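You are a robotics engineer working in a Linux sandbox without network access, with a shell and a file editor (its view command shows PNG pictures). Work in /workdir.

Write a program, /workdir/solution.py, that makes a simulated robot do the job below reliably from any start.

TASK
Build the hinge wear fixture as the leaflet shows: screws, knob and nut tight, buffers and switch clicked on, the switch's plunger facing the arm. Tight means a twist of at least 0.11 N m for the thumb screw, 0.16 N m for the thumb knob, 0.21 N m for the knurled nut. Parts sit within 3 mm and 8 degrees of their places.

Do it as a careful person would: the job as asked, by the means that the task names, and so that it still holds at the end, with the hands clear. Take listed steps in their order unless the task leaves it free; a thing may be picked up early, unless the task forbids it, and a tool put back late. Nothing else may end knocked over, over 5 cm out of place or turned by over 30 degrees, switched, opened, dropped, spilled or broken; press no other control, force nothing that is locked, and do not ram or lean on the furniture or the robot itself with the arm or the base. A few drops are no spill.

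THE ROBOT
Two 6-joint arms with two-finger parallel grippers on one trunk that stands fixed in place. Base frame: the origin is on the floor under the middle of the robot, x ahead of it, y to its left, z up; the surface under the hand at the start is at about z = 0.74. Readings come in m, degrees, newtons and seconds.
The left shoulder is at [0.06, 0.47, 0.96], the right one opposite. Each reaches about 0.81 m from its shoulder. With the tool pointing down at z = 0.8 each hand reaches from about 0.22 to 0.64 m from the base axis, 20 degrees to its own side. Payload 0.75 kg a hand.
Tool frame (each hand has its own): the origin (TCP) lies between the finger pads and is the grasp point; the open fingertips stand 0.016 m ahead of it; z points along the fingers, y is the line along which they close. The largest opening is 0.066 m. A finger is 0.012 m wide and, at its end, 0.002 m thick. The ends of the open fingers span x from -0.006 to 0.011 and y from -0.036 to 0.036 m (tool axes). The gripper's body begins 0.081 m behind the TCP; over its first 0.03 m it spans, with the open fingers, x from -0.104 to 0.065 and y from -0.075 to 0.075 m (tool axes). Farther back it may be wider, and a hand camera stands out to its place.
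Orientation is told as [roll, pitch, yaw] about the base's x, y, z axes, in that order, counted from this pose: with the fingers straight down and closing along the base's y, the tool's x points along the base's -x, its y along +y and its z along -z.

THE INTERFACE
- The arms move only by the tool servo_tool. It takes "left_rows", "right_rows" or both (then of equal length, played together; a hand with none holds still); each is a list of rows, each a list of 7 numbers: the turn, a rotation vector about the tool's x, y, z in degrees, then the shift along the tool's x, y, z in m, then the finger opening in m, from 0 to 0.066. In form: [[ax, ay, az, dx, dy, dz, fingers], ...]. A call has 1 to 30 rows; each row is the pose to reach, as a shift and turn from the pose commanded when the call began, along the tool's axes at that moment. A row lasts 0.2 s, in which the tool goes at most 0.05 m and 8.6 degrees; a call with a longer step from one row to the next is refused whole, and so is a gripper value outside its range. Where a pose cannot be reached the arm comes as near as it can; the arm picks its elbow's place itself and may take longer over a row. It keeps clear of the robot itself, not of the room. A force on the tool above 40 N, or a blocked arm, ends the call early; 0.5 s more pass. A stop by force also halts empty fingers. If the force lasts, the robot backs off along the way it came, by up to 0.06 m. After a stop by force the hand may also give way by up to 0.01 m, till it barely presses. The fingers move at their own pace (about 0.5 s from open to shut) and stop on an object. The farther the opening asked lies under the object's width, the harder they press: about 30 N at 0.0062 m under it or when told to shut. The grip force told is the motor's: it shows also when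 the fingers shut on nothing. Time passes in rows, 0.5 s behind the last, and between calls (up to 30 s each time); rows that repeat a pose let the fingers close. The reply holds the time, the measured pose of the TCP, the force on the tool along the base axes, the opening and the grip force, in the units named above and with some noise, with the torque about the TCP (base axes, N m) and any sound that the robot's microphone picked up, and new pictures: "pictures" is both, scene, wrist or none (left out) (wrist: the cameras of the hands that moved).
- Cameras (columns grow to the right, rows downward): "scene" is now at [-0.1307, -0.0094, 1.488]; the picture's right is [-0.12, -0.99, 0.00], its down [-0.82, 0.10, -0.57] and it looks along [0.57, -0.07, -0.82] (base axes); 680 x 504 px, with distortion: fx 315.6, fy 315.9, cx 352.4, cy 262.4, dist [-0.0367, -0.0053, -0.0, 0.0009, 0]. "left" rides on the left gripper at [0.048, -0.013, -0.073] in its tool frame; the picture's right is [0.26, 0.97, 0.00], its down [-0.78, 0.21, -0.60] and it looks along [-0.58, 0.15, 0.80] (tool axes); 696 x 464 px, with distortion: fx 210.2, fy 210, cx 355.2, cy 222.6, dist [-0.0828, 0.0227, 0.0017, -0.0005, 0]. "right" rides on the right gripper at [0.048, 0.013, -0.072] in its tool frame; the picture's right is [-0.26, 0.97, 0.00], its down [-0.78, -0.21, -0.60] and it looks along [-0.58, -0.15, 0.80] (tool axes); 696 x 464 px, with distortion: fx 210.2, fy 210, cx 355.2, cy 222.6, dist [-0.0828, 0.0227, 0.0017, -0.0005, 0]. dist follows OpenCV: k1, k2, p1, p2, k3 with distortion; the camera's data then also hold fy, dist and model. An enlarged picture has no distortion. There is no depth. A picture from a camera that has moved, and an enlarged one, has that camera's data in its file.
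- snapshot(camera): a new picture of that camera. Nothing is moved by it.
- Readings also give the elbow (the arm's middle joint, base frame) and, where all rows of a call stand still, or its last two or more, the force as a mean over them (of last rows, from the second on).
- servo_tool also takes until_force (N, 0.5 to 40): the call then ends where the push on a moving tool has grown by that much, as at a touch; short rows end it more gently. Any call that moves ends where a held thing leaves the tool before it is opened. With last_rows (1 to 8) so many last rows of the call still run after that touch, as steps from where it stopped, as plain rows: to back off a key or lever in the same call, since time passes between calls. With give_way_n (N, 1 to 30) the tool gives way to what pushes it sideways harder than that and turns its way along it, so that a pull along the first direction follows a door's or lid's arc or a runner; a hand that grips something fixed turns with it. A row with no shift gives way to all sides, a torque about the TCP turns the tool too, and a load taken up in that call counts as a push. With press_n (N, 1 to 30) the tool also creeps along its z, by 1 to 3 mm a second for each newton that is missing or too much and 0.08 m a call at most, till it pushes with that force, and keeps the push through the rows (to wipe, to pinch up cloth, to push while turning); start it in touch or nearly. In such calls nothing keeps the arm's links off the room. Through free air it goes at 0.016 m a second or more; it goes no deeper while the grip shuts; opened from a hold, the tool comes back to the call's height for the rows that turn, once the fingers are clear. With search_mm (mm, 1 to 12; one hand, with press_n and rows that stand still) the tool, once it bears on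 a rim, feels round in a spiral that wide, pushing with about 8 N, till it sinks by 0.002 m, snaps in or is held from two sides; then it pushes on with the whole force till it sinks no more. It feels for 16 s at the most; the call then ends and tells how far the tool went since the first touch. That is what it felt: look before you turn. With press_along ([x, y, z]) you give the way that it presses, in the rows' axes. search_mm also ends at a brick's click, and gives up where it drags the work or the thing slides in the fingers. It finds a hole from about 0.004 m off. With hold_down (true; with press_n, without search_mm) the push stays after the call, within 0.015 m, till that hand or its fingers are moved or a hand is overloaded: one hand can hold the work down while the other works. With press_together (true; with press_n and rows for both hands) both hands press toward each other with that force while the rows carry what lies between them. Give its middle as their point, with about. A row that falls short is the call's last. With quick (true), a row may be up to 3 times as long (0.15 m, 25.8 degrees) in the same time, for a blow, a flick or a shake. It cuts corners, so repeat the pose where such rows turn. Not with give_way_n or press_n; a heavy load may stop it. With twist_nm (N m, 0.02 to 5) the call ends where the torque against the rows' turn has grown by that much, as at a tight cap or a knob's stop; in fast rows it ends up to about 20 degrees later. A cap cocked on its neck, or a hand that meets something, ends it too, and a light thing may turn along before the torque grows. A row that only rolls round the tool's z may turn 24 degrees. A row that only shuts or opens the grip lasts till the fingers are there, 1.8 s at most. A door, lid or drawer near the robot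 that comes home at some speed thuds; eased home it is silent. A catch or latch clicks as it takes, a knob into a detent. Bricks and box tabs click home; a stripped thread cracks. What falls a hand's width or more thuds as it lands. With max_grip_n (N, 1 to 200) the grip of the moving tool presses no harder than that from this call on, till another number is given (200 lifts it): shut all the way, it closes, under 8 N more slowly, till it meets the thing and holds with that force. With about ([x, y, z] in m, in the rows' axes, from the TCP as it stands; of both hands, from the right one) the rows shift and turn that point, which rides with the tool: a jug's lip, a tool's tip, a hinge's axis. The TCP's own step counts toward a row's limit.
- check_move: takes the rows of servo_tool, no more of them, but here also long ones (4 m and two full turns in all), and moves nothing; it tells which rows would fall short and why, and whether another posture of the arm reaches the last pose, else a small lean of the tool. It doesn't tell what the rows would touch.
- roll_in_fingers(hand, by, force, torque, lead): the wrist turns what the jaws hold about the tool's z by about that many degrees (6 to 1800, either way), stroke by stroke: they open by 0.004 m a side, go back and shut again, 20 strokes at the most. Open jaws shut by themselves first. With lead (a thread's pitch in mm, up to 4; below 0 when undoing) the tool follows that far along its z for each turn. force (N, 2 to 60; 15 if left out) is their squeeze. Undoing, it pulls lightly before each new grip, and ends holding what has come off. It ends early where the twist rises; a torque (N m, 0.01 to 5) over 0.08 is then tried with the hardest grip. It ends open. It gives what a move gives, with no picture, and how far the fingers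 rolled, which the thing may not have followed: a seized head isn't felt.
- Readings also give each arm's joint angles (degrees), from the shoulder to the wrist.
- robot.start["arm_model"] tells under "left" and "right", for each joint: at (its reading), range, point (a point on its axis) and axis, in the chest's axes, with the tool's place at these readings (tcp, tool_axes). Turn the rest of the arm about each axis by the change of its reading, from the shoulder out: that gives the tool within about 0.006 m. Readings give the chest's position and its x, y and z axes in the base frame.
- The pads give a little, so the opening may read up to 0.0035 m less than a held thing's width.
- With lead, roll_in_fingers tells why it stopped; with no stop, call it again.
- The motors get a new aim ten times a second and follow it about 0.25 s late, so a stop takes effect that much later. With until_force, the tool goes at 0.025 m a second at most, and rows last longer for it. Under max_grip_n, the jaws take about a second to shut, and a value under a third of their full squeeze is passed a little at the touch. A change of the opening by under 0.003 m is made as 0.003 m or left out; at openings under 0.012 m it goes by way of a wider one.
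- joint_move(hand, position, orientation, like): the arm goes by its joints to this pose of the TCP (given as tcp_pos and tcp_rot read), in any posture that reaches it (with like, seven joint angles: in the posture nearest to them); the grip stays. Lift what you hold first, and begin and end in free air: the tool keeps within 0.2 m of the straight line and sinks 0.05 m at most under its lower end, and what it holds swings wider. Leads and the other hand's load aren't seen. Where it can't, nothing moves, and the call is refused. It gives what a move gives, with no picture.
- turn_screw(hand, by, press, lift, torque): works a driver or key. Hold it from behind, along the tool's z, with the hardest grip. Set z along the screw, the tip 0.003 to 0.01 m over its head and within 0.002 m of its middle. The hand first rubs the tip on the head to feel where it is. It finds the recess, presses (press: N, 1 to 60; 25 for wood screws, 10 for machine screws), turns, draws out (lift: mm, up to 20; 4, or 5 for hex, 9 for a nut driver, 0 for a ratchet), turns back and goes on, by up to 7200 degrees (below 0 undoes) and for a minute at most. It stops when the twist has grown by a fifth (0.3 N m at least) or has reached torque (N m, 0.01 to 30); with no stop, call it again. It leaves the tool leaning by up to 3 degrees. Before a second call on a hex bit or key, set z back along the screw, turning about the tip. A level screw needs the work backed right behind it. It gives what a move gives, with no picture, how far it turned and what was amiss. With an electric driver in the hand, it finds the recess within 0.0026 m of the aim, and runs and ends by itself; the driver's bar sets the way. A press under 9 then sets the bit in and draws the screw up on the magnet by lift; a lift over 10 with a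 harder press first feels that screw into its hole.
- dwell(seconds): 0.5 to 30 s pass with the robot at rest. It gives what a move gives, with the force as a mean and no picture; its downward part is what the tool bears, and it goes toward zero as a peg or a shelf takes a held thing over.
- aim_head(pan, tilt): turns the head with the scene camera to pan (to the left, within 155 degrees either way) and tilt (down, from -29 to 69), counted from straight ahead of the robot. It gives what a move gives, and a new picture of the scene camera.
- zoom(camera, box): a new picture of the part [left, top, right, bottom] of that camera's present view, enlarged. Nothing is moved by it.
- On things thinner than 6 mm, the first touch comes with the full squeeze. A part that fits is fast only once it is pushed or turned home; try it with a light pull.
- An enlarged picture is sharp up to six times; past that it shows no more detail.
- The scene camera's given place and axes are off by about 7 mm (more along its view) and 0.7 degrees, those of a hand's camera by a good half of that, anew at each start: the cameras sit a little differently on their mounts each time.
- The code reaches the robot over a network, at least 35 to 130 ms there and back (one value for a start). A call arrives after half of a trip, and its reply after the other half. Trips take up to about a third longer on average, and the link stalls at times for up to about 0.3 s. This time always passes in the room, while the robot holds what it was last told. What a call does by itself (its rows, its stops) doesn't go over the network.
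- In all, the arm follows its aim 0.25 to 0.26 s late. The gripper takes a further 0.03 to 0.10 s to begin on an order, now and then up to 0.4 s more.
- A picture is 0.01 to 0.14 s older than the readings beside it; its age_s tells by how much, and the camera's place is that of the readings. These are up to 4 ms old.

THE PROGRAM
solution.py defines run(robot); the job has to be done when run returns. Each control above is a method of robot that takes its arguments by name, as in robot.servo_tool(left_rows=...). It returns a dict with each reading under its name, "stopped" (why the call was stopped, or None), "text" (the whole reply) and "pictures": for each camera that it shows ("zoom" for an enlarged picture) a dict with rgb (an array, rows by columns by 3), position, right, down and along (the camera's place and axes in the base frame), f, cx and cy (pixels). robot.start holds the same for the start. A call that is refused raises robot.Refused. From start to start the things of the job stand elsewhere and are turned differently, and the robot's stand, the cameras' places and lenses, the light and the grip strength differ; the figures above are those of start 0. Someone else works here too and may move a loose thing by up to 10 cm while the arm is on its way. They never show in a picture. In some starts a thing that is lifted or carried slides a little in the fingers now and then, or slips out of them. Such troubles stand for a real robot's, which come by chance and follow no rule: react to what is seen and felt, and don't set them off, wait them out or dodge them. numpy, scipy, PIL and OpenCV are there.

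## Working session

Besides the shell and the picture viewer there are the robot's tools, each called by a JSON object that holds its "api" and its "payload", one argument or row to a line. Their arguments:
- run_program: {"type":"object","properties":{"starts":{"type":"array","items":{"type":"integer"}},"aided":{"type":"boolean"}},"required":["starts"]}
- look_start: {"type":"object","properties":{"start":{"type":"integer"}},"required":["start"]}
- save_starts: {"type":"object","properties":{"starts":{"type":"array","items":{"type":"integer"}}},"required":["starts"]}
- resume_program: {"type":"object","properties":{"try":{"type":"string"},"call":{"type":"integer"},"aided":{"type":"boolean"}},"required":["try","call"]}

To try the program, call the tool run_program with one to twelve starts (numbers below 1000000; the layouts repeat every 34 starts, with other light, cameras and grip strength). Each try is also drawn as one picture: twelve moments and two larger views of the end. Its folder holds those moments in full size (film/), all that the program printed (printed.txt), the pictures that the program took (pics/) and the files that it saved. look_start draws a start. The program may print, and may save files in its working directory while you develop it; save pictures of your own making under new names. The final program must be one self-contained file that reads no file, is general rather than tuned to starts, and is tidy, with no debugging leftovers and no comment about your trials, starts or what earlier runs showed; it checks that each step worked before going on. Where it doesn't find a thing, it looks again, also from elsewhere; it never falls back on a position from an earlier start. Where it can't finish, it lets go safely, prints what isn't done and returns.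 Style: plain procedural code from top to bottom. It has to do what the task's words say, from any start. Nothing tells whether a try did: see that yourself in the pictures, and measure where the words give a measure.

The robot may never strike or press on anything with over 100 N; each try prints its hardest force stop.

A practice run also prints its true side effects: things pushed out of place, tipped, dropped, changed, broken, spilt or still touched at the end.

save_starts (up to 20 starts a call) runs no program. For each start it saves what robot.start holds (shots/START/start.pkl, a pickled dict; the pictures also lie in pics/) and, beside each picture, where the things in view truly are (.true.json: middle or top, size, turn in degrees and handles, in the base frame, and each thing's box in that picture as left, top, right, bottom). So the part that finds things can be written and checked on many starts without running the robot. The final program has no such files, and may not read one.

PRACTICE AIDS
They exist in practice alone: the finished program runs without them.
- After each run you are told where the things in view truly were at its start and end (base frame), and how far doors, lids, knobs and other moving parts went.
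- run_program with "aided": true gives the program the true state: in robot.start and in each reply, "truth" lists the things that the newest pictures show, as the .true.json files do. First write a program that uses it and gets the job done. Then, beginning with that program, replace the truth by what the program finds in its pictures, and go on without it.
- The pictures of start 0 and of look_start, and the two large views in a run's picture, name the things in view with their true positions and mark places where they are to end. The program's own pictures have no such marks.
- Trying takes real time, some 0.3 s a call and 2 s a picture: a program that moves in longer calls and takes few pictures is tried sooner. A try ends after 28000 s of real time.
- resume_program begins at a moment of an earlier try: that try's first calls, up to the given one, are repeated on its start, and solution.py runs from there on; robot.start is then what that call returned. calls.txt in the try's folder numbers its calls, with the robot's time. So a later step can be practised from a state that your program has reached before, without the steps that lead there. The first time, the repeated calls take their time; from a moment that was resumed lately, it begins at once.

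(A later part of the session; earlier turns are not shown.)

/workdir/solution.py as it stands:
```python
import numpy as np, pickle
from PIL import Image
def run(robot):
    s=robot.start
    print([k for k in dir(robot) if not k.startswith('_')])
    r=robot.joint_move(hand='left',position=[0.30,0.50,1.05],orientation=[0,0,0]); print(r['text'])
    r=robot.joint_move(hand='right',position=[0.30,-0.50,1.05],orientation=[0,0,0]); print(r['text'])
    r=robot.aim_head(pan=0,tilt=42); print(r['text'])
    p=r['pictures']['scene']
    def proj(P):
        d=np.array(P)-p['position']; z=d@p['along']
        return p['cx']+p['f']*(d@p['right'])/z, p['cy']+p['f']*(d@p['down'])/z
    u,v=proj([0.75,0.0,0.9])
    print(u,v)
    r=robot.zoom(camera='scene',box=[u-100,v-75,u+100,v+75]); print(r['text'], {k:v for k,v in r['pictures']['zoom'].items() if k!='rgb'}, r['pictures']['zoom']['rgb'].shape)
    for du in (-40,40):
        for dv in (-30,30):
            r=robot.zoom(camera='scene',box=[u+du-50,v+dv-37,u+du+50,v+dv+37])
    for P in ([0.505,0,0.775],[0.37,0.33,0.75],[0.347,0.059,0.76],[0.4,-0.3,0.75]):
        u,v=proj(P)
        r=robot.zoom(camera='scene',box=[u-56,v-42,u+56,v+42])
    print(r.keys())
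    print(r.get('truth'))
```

View /tmp/m.png

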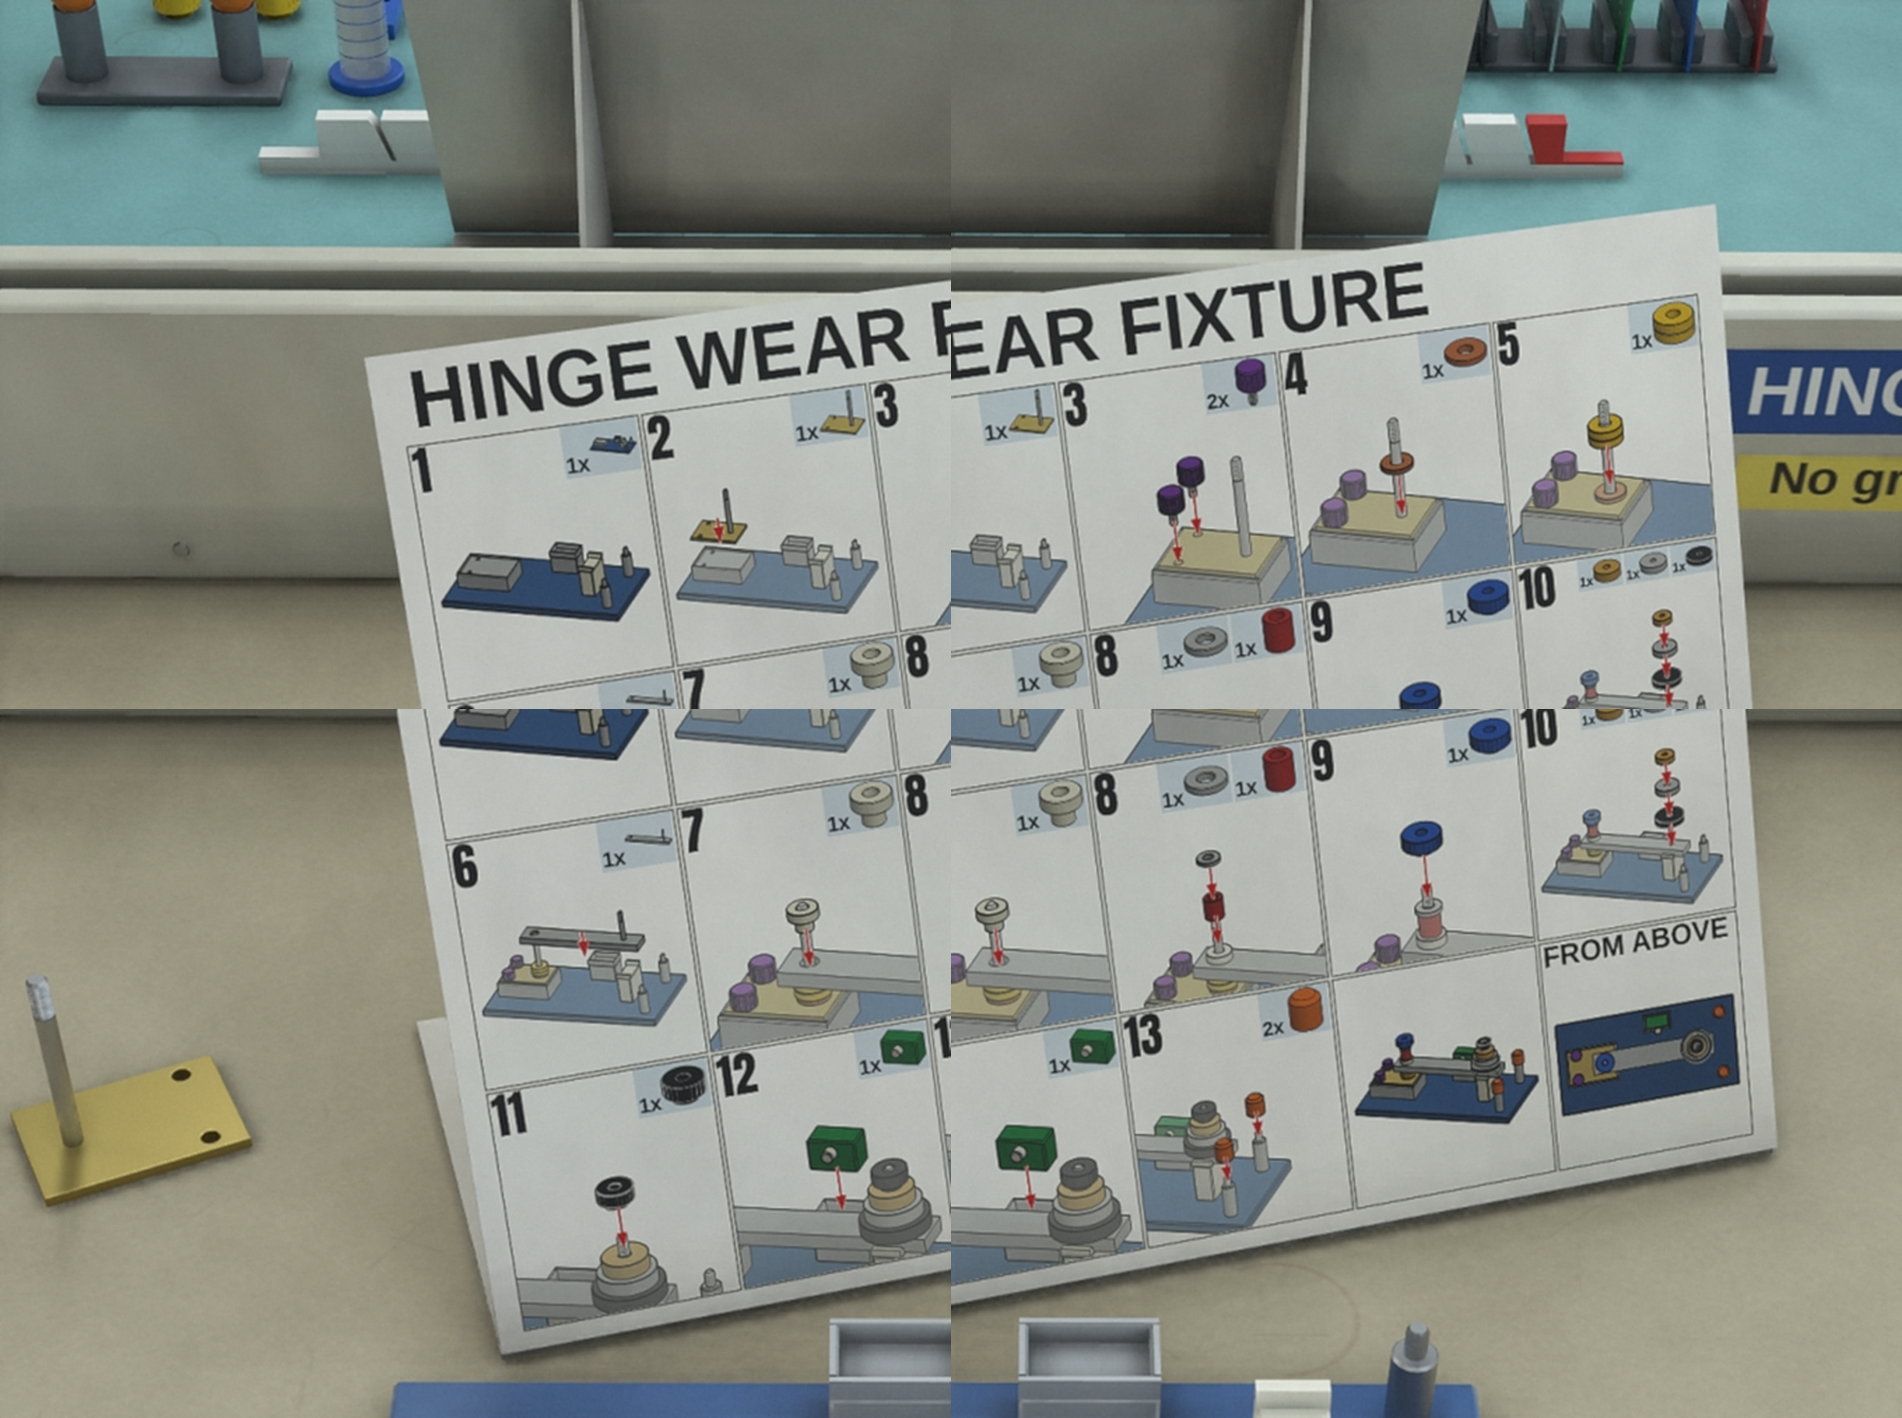

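View /tmp/m2.png

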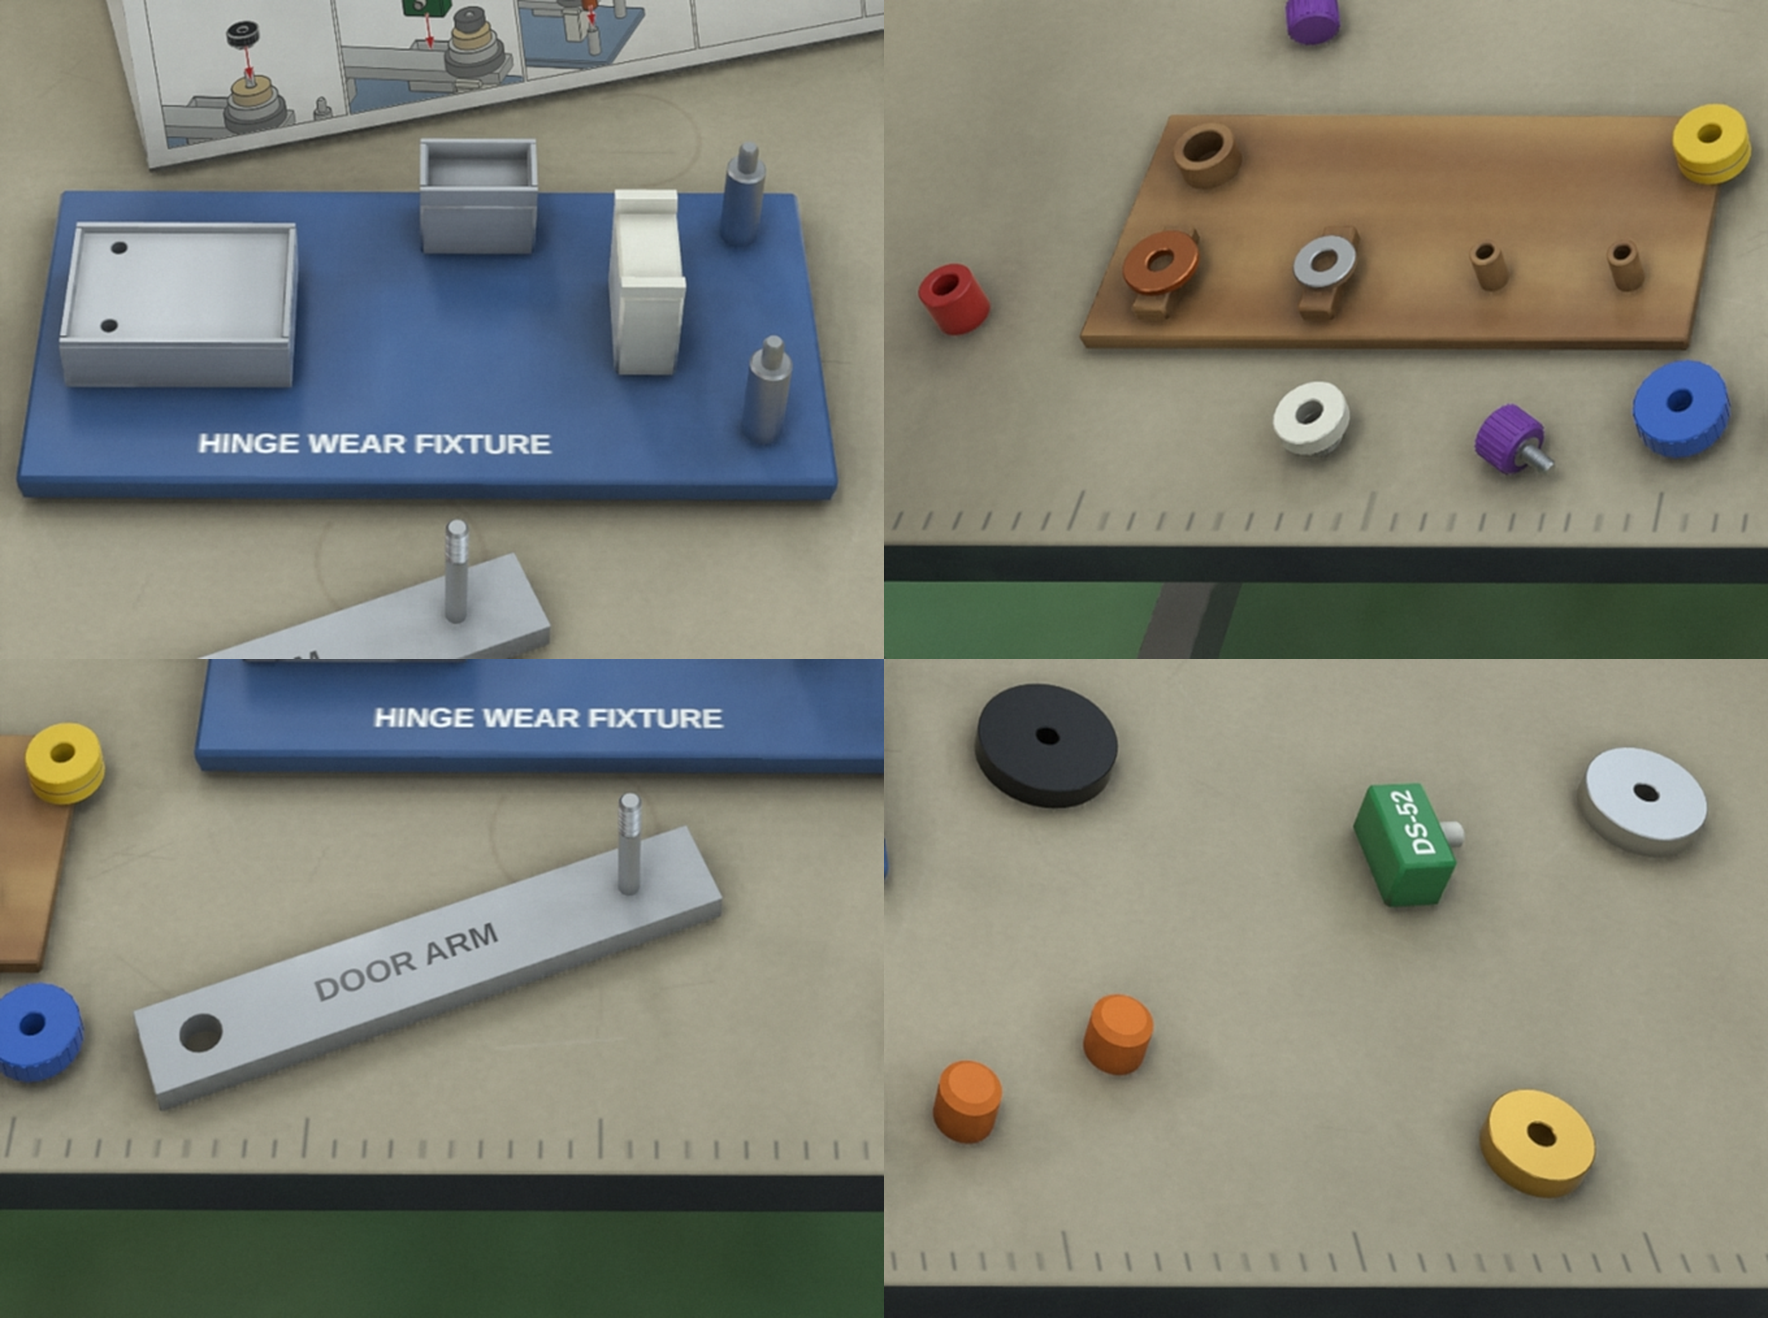

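```bash
cd /workdir; python3 -c "
import json,collections
T=collections.defaultdict(list)
for i in range(20):
    seen={}
    for c in ('scene','left','right'):
        for t in json.load(open(f'shots/{i}/pics/000_{c}.true.json'))['things']:
            seen[(t['name'],tuple(t['centre']))]=t
    for t in seen.values(): T[t['name']].append((i,t))
for n,L in T.items():
    print(n,L[0][1]['size'],len(L))
    print('  ',' | '.join(f\"{i}:{t['centre'][0]:.2f},{t['centre'][1]:.2f} z{t['foot_top_z'][0]:.3f} y{t['yaw']:.0f}\"+(f\" T{t['tilt']}\" if t['tilt'] else '') for i,t in L))
"
```

```text
hinge fixture [0.31, 0.15, 0.069] 20
   0:0.51,0.00 z0.740 y-90 | 1:0.63,0.08 z0.740 y-87 | 2:0.59,0.05 z0.740 y-95 | 3:0.51,-0.05 z0.740 y-90 | 4:0.56,0.06 z0.740 y90 | 5:0.51,0.00 z0.740 y-90 | 6:0.56,0.00 z0.740 y-90 | 7:0.57,0.05 z0.740 y102 | 8:0.62,0.05 z0.740 y93 | 9:0.51,-0.05 z0.740 y-90 | 10:0.56,0.00 z0.740 y-90 | 11:0.56,0.00 z0.740 y-90 | 12:0.57,0.07 z0.740 y80 | 13:0.60,-0.05 z0.740 y-90 | 14:0.50,0.08 z0.740 y92 | 15:0.46,-0.05 z0.740 y-90 | 16:0.51,0.05 z0.740 y-90 | 17:0.51,0.05 z0.740 y-90 | 18:0.56,0.06 z0.740 y-78 | 19:0.57,0.02 z0.740 y102
pin bracket [0.08, 0.054, 0.085] 20
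   0:0.72,0.27 z0.740 y116 | 1:0.64,0.31 z0.740 y110 | 2:0.52,0.29 z0.740 y161 | 3:0.57,0.28 z0.740 y-108 | 4:0.71,0.27 z0.740 y-105 | 5:0.54,0.25 z0.740 y-73 | 6:0.69,0.23 z0.740 y-76 | 7:0.58,0.31 z0.740 y103 | 8:0.62,0.29 z0.740 y-2 | 9:0.66,0.20 z0.740 y139 | 10:0.68,0.40 z0.740 y-162 | 11:0.69,0.23 z0.740 y157 | 12:0.54,0.30 z0.740 y-88 | 13:0.71,0.18 z0.740 y-4 | 14:0.58,0.32 z0.740 y-59 | 15:0.48,0.18 z0.740 y-161 | 16:0.60,0.33 z0.740 y99 | 17:0.50,0.32 z0.740 y110 | 18:0.46,0.28 z0.740 y-25 | 19:0.58,0.42 z0.740 y90
thrust washer [0.026, 0.026, 0.004] 20
   0:0.37,0.40 z0.756 y-90 | 1:0.42,0.50 z0.756 y-93 | 2:0.37,0.45 z0.756 y-87 | 3:0.40,0.40 z0.756 y-84 | 4:0.42,0.48 z0.756 y-89 | 5:0.38,0.40 z0.756 y-90 | 6:0.41,0.40 z0.756 y-94 | 7:0.36,0.51 z0.756 y-92 | 8:0.44,0.42 z0.756 y-92 | 9:0.38,0.33 z0.756 y-91 | 10:0.43,0.39 z0.756 y-88 | 11:0.42,0.41 z0.756 y-88 | 12:0.37,0.45 z0.756 y-90 | 13:0.44,0.35 z0.756 y-84 | 14:0.33,0.49 z0.756 y-89 | 15:0.31,0.35 z0.756 y-94 | 16:0.37,0.45 z0.756 y-90 | 17:0.33,0.47 z0.756 y-96 | 18:0.36,0.55 z0.756 y-91 | 19:0.42,0.43 z0.756 y-87
thrust bearing [0.028, 0.028, 0.014] 20
   0:0.43,0.20 z0.748 y-131 | 1:0.34,0.25 z0.740 y54 | 2:0.64,0.33 z0.740 y110 | 3:0.37,0.13 z0.740 y-116 | 4:0.60,0.53 z0.740 y20 | 5:0.69,0.25 z0.740 y-93 | 6:0.54,0.22 z0.740 y148 | 7:0.34,0.57 z0.740 y-164 | 8:0.40,0.20 z0.740 y-89 | 9:0.53,0.35 z0.740 y119 | 10:0.39,0.51 z0.740 y-4 | 11:0.41,0.17 z0.740 y-98 | 12:0.31,0.37 z0.740 y150 | 13:0.51,0.27 z0.748 y63 | 14:0.33,0.59 z0.740 y-155 | 15:0.36,0.21 z0.748 y83 | 16:0.51,0.54 z0.740 y-86 | 17:0.36,0.20 z0.740 y83 | 18:0.32,0.24 z0.740 y-35 | 19:0.36,0.30 z0.740 y172
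door arm [0.21, 0.034, 0.065] 20
   0:0.35,0.06 z0.740 y-68 | 1:0.42,0.10 z0.740 y-92 | 2:0.38,0.18 z0.740 y-13 | 3:0.35,-0.03 z0.740 y-95 | 4:0.43,0.13 z0.740 y-80 | 5:0.38,-0.01 z0.740 y100 | 6:0.38,-0.07 z0.740 y-99 | 7:0.39,0.14 z0.740 y109 | 8:0.42,0.06 z0.740 y67 | 9:0.37,-0.08 z0.740 y-76 | 10:0.41,0.04 z0.740 y67 | 11:0.40,-0.01 z0.740 y-69 | 12:0.39,0.02 z0.740 y-110 | 13:0.44,-0.05 z0.740 y101 | 14:0.34,0.12 z0.740 y-85 | 15:0.27,0.01 z0.740 y-83 | 16:0.34,0.01 z0.740 y-122 | 17:0.39,0.01 z0.740 y-89 | 18:0.34,0.06 z0.740 y83 | 19:0.42,0.06 z0.740 y-93
flanged bush [0.024, 0.024, 0.019] 20
   0:0.31,0.32 z0.740 y-44 | 1:0.62,0.58 z0.740 y109 | 2:0.50,0.38 z0.740 y-98 T180 | 3:0.46,0.21 z0.748 y135 | 4:0.61,0.29 z0.740 y-48 | 5:0.52,0.34 z0.740 y4 | 6:0.62,0.29 z0.740 y62 | 7:0.58,0.47 z0.740 y62 | 8:0.36,0.27 z0.740 y-43 | 9:0.49,0.28 z0.740 y8 | 10:0.55,0.46 z0.740 y-78 | 11:0.61,0.35 z0.740 y153 | 12:0.64,0.34 z0.740 y107 | 13:0.48,0.09 z0.740 y69 | 14:0.52,0.41 z0.740 y63 | 15:0.39,0.47 z0.740 y94 | 16:0.54,0.25 z0.740 y0 | 17:0.65,0.17 z0.740 y168 | 18:0.40,0.63 z0.740 y60 | 19:0.70,0.24 z0.740 y1
spacer sleeve [0.018, 0.018, 0.02] 20
   0:0.36,0.47 z0.740 y175 | 1:0.47,0.15 z0.740 y-1 | 2:0.56,0.36 z0.740 y126 | 3:0.33,0.26 z0.740 y84 | 4:0.45,0.57 z0.740 y-79 | 5:0.32,0.20 z0.740 y-91 | 6:0.34,0.34 z0.740 y96 | 7:0.29,0.45 z0.740 y-24 | 8:0.37,0.38 z0.740 y-155 | 9:0.33,0.10 z0.740 y157 | 10:0.36,0.19 z0.740 y49 | 11:0.60,0.27 z0.740 y-141 | 12:0.48,0.37 z0.740 y72 | 13:0.58,0.17 z0.740 y-141 | 14:0.46,0.44 z0.740 y-42 | 15:0.58,0.16 z0.740 y48 | 16:0.31,0.38 z0.740 y71 | 17:0.33,0.25 z0.737 y-12 T90 | 18:0.37,0.27 z0.740 y-134 | 19:0.50,0.50 z0.740 y51
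top washer [0.022, 0.022, 0.004] 20
   0:0.37,0.34 z0.756 y-90 | 1:0.42,0.44 z0.756 y-93 | 2:0.38,0.39 z0.756 y-87 | 3:0.40,0.34 z0.756 y-84 | 4:0.42,0.42 z0.756 y-89 | 5:0.38,0.34 z0.756 y-90 | 6:0.41,0.34 z0.756 y-94 | 7:0.35,0.45 z0.756 y-92 | 8:0.44,0.36 z0.756 y-92 | 9:0.38,0.27 z0.756 y-91 | 10:0.43,0.33 z0.756 y-88 | 11:0.42,0.34 z0.756 y-88 | 12:0.37,0.39 z0.756 y-90 | 13:0.45,0.29 z0.756 y-84 | 14:0.33,0.43 z0.756 y-89 | 15:0.30,0.29 z0.756 y-94 | 16:0.37,0.39 z0.756 y-90 | 17:0.33,0.41 z0.756 y-96 | 18:0.36,0.49 z0.756 y-91 | 19:0.42,0.37 z0.756 y-87
black load disc [0.056, 0.056, 0.012] 20
   0:0.50,-0.23 z0.740 y-46 | 1:0.51,-0.35 z0.740 y-85 | 2:0.57,-0.41 z0.740 y73 | 3:0.45,-0.49 z0.740 y99 | 4:0.54,-0.44 z0.740 y-170 | 5:0.36,-0.19 z0.740 y130 | 6:0.59,-0.29 z0.740 y-113 | 7:0.40,-0.15 z0.740 y100 | 8:0.49,-0.45 z0.740 y21 | 9:0.45,-0.30 z0.740 y-27 | 10:0.39,-0.47 z0.740 y38 | 11:0.43,-0.28 z0.740 y92 | 12:0.43,-0.19 z0.740 y119 | 13:0.53,-0.28 z0.740 y-37 | 14:0.38,-0.22 z0.740 y-176 | 15:0.41,-0.32 z0.740 y96 | 16:0.43,-0.25 z0.740 y36 | 17:0.52,-0.17 z0.740 y100 | 18:0.55,-0.41 z0.740 y177 | 19:0.55,-0.29 z0.740 y5
silver load disc [0.046, 0.046, 0.012] 20
   0:0.47,-0.46 z0.740 y-124 | 1:0.37,-0.11 z0.740 y-173 | 2:0.31,-0.21 z0.740 y-45 | 3:0.62,-0.30 z0.740 y-96 | 4:0.40,-0.20 z0.740 y45 | 5:0.52,-0.51 z0.740 y37 | 6:0.56,-0.45 z0.740 y142 | 7:0.61,-0.17 z0.740 y56 | 8:0.52,-0.20 z0.740 y73 | 9:0.61,-0.28 z0.740 y156 | 10:0.48,-0.24 z0.740 y38 | 11:0.55,-0.29 z0.740 y-174 | 12:0.54,-0.17 z0.740 y119 | 13:0.61,-0.39 z0.740 y-120 | 14:0.56,-0.14 z0.740 y129 | 15:0.42,-0.60 z0.740 y-166 | 16:0.61,-0.43 z0.740 y6 | 17:0.63,0.05 z0.740 y-133 | 18:0.60,-0.16 z0.740 y90 | 19:0.43,-0.27 z0.740 y58
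gold load disc [0.036, 0.036, 0.012] 20
   0:0.32,-0.37 z0.740 y136 | 1:0.69,-0.30 z0.740 y178 | 2:0.38,-0.13 z0.740 y137 | 3:0.59,-0.54 z0.740 y131 | 4:0.44,-0.12 z0.740 y-108 | 5:0.63,-0.23 z0.740 y53 | 6:0.47,-0.31 z0.740 y60 | 7:0.32,-0.09 z0.740 y-42 | 8:0.68,-0.40 z0.740 y166 | 9:0.44,-0.44 z0.740 y-129 | 10:0.65,-0.27 z0.740 y-71 | 11:0.65,-0.43 z0.740 y-112 | 12:0.64,-0.15 z0.740 y-60 | 13:0.69,-0.32 z0.740 y77 | 14:0.30,-0.27 z0.740 y-130 | 15:0.67,-0.40 z0.740 y67 | 16:0.35,-0.16 z0.740 y34 | 17:0.34,-0.47 z0.740 y148 | 18:0.67,-0.27 z0.740 y3 | 19:0.65,-0.31 z0.740 y142
thumb screw [0.019, 0.019, 0.028] 40
   0:0.50,0.38 z0.740 y20 T90 | 0:0.30,0.25 z0.740 y-125 T90 | 1:0.38,0.41 z0.740 y13 T90 | 1:0.55,0.51 z0.740 y-32 T90 | 2:0.46,0.03 z0.740 y55 T90 | 2:0.30,0.47 z0.740 y60 T90 | 3:0.29,0.40 z0.740 y107 T90 | 3:0.32,0.20 z0.740 y-175 T90 | 4:0.56,0.48 z0.740 y131 T90 | 4:0.33,0.38 z0.740 y59 T90 | 5:0.31,0.02 z0.740 y-134 T90 | 5:0.63,0.18 z0.740 y57 T90 | 6:0.57,0.33 z0.740 y-100 T90 | 6:0.34,0.16 z0.740 y50 T90 | 7:0.31,0.38 z0.740 y82 T180 | 7:0.29,0.06 z0.740 y89 T90 | 8:0.58,0.35 z0.740 y-40 T90 | 8:0.59,0.44 z0.740 y-66 T90 | 9:0.32,0.29 z0.740 y174 T90 | 9:0.32,0.42 z0.740 y-147 T90 | 10:0.64,0.21 z0.740 y-132 T90 | 10:0.35,0.43 z0.740 y13 T90 | 11:0.36,0.47 z0.740 y-172 T90 | 11:0.41,0.46 z0.740 y12 T90 | 12:0.47,0.30 z0.740 y-116 T90 | 12:0.41,0.49 z0.740 y-29 T90 | 13:0.66,0.29 z0.740 y-113 T90 | 13:0.39,0.19 z0.740 y-107 T90 | 14:0.28,0.17 z0.740 y-165 T90 | 14:0.46,0.28 z0.740 y-62 T90 | 15:0.49,0.32 z0.740 y-98 T90 | 15:0.23,0.20 z0.740 y30 T90 | 16:0.41,0.21 z0.740 y77 T90 | 16:0.39,0.13 z0.740 y-80 T90 | 17:0.61,0.12 z0.740 y-177 T90 | 17:0.62,0.33 z0.740 y-66 T90 | 18:0.43,0.56 z0.746 y78 T90 | 18:0.61,0.39 z0.740 y-55 T90 | 19:0.43,0.49 z0.740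 y3 T90 | 19:0.34,0.07 z0.740 y-19 T90
thumb knob [0.032, 0.032, 0.016] 20
   0:0.32,0.20 z0.740 y75 | 1:0.50,0.09 z0.740 y-40 | 2:0.39,-0.02 z0.740 y90 | 3:0.60,0.19 z0.740 y56 | 4:0.55,0.34 z0.740 y-47 | 5:0.63,-0.07 z0.740 y-73 | 6:0.45,-0.10 z0.740 y-89 | 7:0.49,0.41 z0.740 y-80 | 8:0.58,0.55 z0.740 y22 | 9:0.54,0.19 z0.740 y-93 | 10:0.69,0.31 z0.740 y-137 | 11:0.36,0.25 z0.740 y43 | 12:0.48,0.51 z0.740 y-11 | 13:0.53,0.37 z0.734 y-18 T30 | 14:0.55,0.47 z0.740 y130 | 15:0.56,0.30 z0.740 y-24 | 16:0.51,0.38 z0.740 y145 | 17:0.41,0.44 z0.733 y68 T31 | 18:0.69,0.32 z0.740 y146 | 19:0.55,0.26 z0.740 y-61
knurled nut [0.028, 0.028, 0.016] 20
   0:0.32,-0.12 z0.740 y-90 | 1:0.48,0.03 z0.740 y-106 | 2:0.53,-0.25 z0.740 y-30 | 3:0.42,-0.26 z0.740 y-74 | 4:0.40,-0.05 z0.740 y88 | 5:0.62,-0.15 z0.740 y40 | 6:0.63,-0.21 z0.740 y128 | 7:0.55,-0.29 z0.740 y57 | 8:0.55,-0.32 z0.740 y163 | 9:0.34,-0.24 z0.740 y-173 | 10:0.48,-0.33 z0.740 y75 | 11:0.54,-0.21 z0.740 y98 | 12:0.60,-0.40 z0.740 y156 | 13:0.57,-0.46 z0.740 y46 | 14:0.43,-0.34 z0.740 y142 | 15:0.34,-0.51 z0.740 y-76 | 16:0.62,-0.03 z0.740 y-56 | 17:0.49,-0.29 z0.740 y-19 | 18:0.40,-0.07 z0.740 y-156 | 19:0.50,-0.21 z0.740 y135
count switch [0.04, 0.032, 0.027] 20
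   0:0.44,-0.36 z0.740 y4 | 1:0.57,-0.16 z0.740 y-128 | 2:0.33,-0.30 z0.740 y88 | 3:0.53,-0.29 z0.740 y178 | 4:0.34,0.03 z0.740 y-43 | 5:0.45,-0.36 z0.740 y47 | 6:0.48,-0.45 z0.740 y111 | 7:0.48,-0.30 z0.740 y144 | 8:0.43,-0.09 z0.740 y101 | 9:0.59,-0.40 z0.740 y106 | 10:0.58,-0.20 z0.740 y-98 | 11:0.42,-0.18 z0.740 y61 | 12:0.56,-0.46 z0.740 y175 | 13:0.41,-0.20 z0.740 y55 | 14:0.36,-0.09 z0.740 y-165 | 15:0.30,-0.30 z0.740 y-102 | 16:0.64,-0.17 z0.740 y-98 | 17:0.40,-0.14 z0.740 y-96 | 18:0.35,-0.17 z0.740 y27 | 19:0.41,-0.15 z0.740 y155
```

View /workdir/runs/002_start0/film.png

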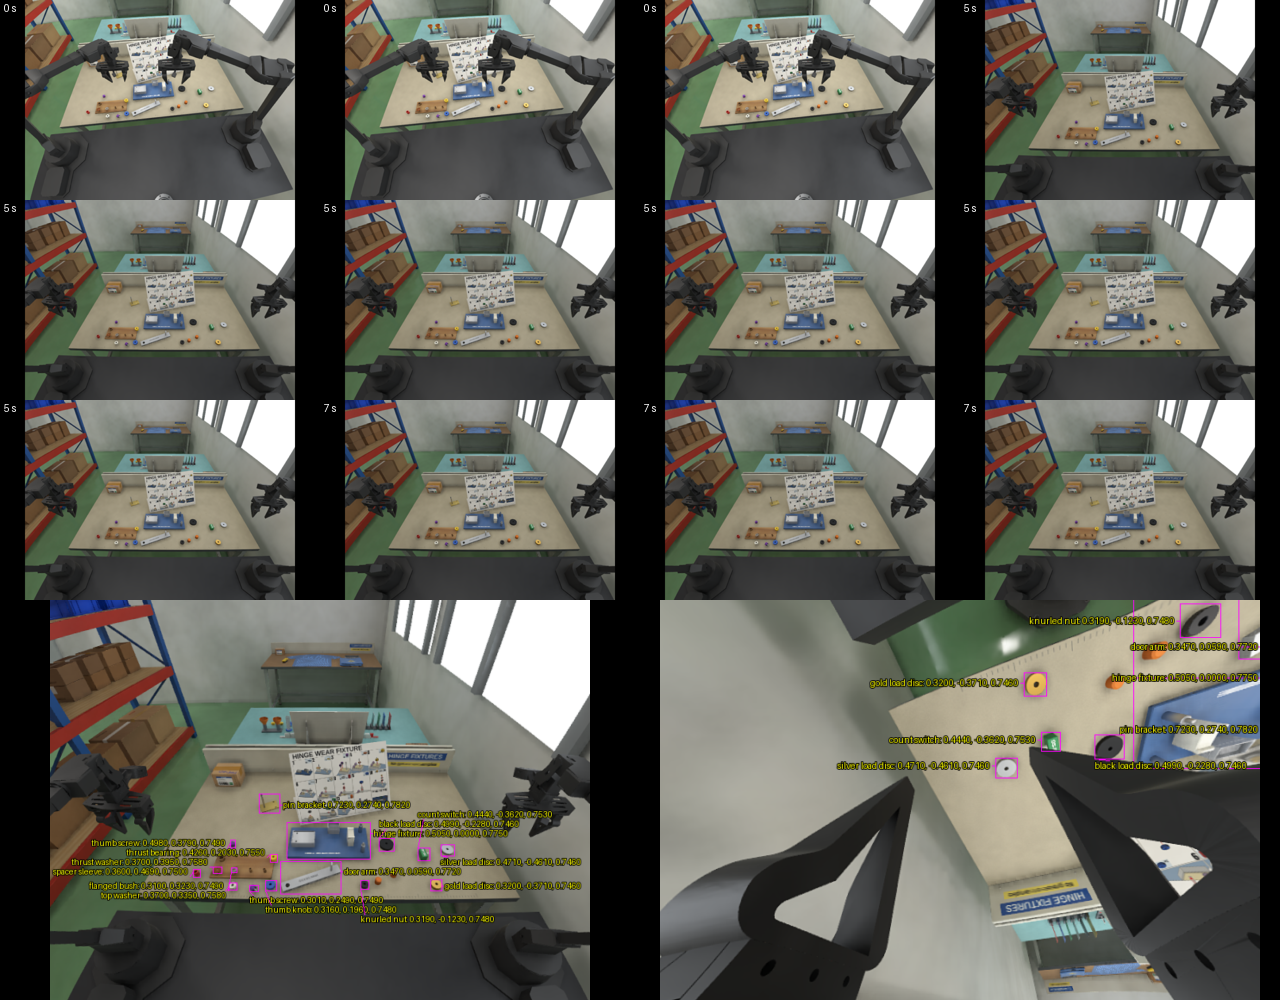

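```bash
cd /workdir; mkdir -p dev; cat > dev/x0.py <<'E'
import numpy as np, pickle, time
from scipy.spatial.transform import Rotation as Rot
R0=np.diag([-1.,1,-1])
def rpy2R(r): return Rot.from_euler('xyz',r,degrees=True).as_matrix()@R0
def R2rpy(R): return Rot.from_matrix(R@R0).as_euler('xyz',degrees=True)
LOG=[]
CMD={}
def call(robot,name,**k):
    t=time.time()
    r=getattr(robot,name)(**k)
    LOG.append((name,k,{a:b for a,b in r.items() if a!='pictures'},{c:{a:b for a,b in p.items() if a!='rgb'} for c,p in r.get('pictures',{}).items()},time.time()-t))
    return r
def jm(robot,h,p,R,**k):
    r=call(robot,'joint_move',hand=h,position=[float(x) for x in p],orientation=[float(x) for x in R2rpy(R)],**k)
    CMD[h]=(np.array(p,float),R); return r
def go(robot,h,p,R=None,g=0.066,v=0.02,w=6,hold=0,**k):
    p0,Rc=CMD[h]
    if R is None: R=Rc
    d=Rc.T@(np.array(p)-p0); rv=Rot.from_matrix(Rc.T@R).as_rotvec(degrees=True)
    n=int(min(30-hold,max(1,np.ceil(np.linalg.norm(d)/v),np.ceil(np.linalg.norm(rv)/w))))
    rows=[[float(x) for x in (*(rv*s),*(d*s),g)] for s in list(np.arange(1,n+1)/n)+[1]*hold]
    r=call(robot,'servo_tool',**{h+'_rows':rows},**k)
    CMD[h]=(np.array(p,float),R); return r
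def proj(p,P):
    d=np.array(P)-p['position']; z=d@p['along']
    return p['cx']+p['f']*(d@p['right'])/z, p['cy']+p['f']*(d@p['down'])/z
def done():
    pickle.dump(LOG,open('log.pkl','wb'))
E
cat dev/x0.py > solution.py; cat >> solution.py <<'E'
def run(robot):
    jm(robot,'right',[0.30,-0.30,1.0],rpy2R([0,0,0]))
    jm(robot,'left',[0.30,0.15,1.0],rpy2R([0,0,0]))
    r=call(robot,'aim_head',pan=0,tilt=42); p=r['pictures']['scene']
    u,v=proj(p,[0.3,0.15,1.08]); call(robot,'zoom',camera='scene',box=[u-90,v-67,u+90,v+67])
    jm(robot,'left',[0.30,0.15,1.0],rpy2R([0,0,-90]))
    call(robot,'zoom',camera='scene',box=[u-90,v-67,u+90,v+67])
    jm(robot,'left',[0.35,0.0,1.0],rpy2R([0,0,-90]))
    jm(robot,'right',[0.33,-0.17,0.98],rpy2R([90,0,0]))
    call(robot,'snapshot',camera='right')
    call(robot,'snapshot',camera='left')
    jm(robot,'right',[0.30,-0.45,1.05],rpy2R([0,0,0]))
    P=np.array([0.42,0.16,0.88]); R=rpy2R([0,0,-40])
    jm(robot,'left',P,R)
    call(robot,'snapshot',camera='left')
    call(robot,'zoom',camera='left',box=[240,120,472,275])
    for ax in range(3):
        for s in [1]*8+[-1]*12+[1]*4:
            P=P+np.eye(3)[ax]*0.001*s
            go(robot,'left',P)
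    for g in (0.04,0.02,0.0):
        go(robot,'left',P,g=g,hold=3)
        call(robot,'zoom',camera='left',box=[240,120,472,275])
    done()
E
```

```text
(no output)
```

{"api": "run_program", "payload": {
  "starts": [0]
}}

```text
start 0: the program ran to its end; ended at 85 s after 92 calls; force stops 0; side effects: none; picture: runs/003_start0/film.png
truly, at the start (base frame, m): hinge fixture middle [0.505, 0.0, 0.775], turned -90.0 degrees; pin bracket middle [0.723, 0.274, 0.782], turned 116.0 degrees; thrust washer middle [0.37, 0.395, 0.758], turned -90.0 degrees; thrust bearing middle [0.426, 0.203, 0.755], turned -131.0 degrees; door arm middle [0.347, 0.059, 0.772], turned -68.0 degrees; flanged bush middle [0.31, 0.323, 0.749], turned -44.0 degrees; spacer sleeve middle [0.36, 0.469, 0.75], turned 175.0 degrees; top washer middle [0.37, 0.335, 0.758], turned -90.0 degrees; black load disc middle [0.499, -0.228, 0.746], turned -46.0 degrees; silver load disc middle [0.471, -0.461, 0.746], turned -124.0 degrees; gold load disc middle [0.32, -0.371, 0.746], turned 136.0 degrees; thumb screw middle [0.498, 0.379, 0.749], turned 20.0 degrees; thumb screw middle [0.301, 0.249, 0.749], turned -125.0 degrees; thumb knob middle [0.316, 0.196, 0.748], turned 75.0 degrees; knurled nut middle [0.319, -0.123, 0.748], turned -90.0 degrees; count switch middle [0.444, -0.362, 0.753], turned 4.0 degrees
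truly, at the end (base frame, m): hinge fixture middle [0.505, 0.0, 0.775], turned -90.0 degrees; pin bracket middle [0.723, 0.274, 0.782], turned 116.0 degrees; thrust washer middle [0.37, 0.395, 0.758], turned -90.0 degrees; thrust bearing middle [0.426, 0.203, 0.755], turned -131.0 degrees; door arm middle [0.347, 0.059, 0.772], turned -68.0 degrees; flanged bush middle [0.31, 0.323, 0.749], turned -44.0 degrees; spacer sleeve middle [0.36, 0.469, 0.75], turned 175.0 degrees; top washer middle [0.37, 0.335, 0.758], turned -90.0 degrees; black load disc middle [0.499, -0.228, 0.746], turned -46.0 degrees; silver load disc middle [0.471, -0.461, 0.746], turned -124.0 degrees; gold load disc middle [0.32, -0.371, 0.746], turned 136.0 degrees; thumb screw middle [0.498, 0.379, 0.749], turned 20.0 degrees; thumb screw middle [0.301, 0.249, 0.749], turned -125.0 degrees; thumb knob middle [0.316, 0.196, 0.748], turned 75.0 degrees; knurled nut middle [0.319, -0.123, 0.748], turned -90.0 degrees; count switch middle [0.444, -0.362, 0.753], turned 4.0 degrees
```

```bash
cd /workdir; ls runs runs/003*/ runs/003*/pics | grep -v json | tr '\n' ' '
```

```text
runs: 002_start0 003_start0  runs/003_start0/: calls.txt film film.png log.pkl pics printed.txt solution.py  runs/003_start0/pics: 000_left.png 000_right.png 000_scene.png 003_scene.png 004_zoom.png 006_zoom.png 010_right.png 011_left.png 015_left.png 016_zoom.png 102_zoom.png 104_zoom.png 107_zoom.png 
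```

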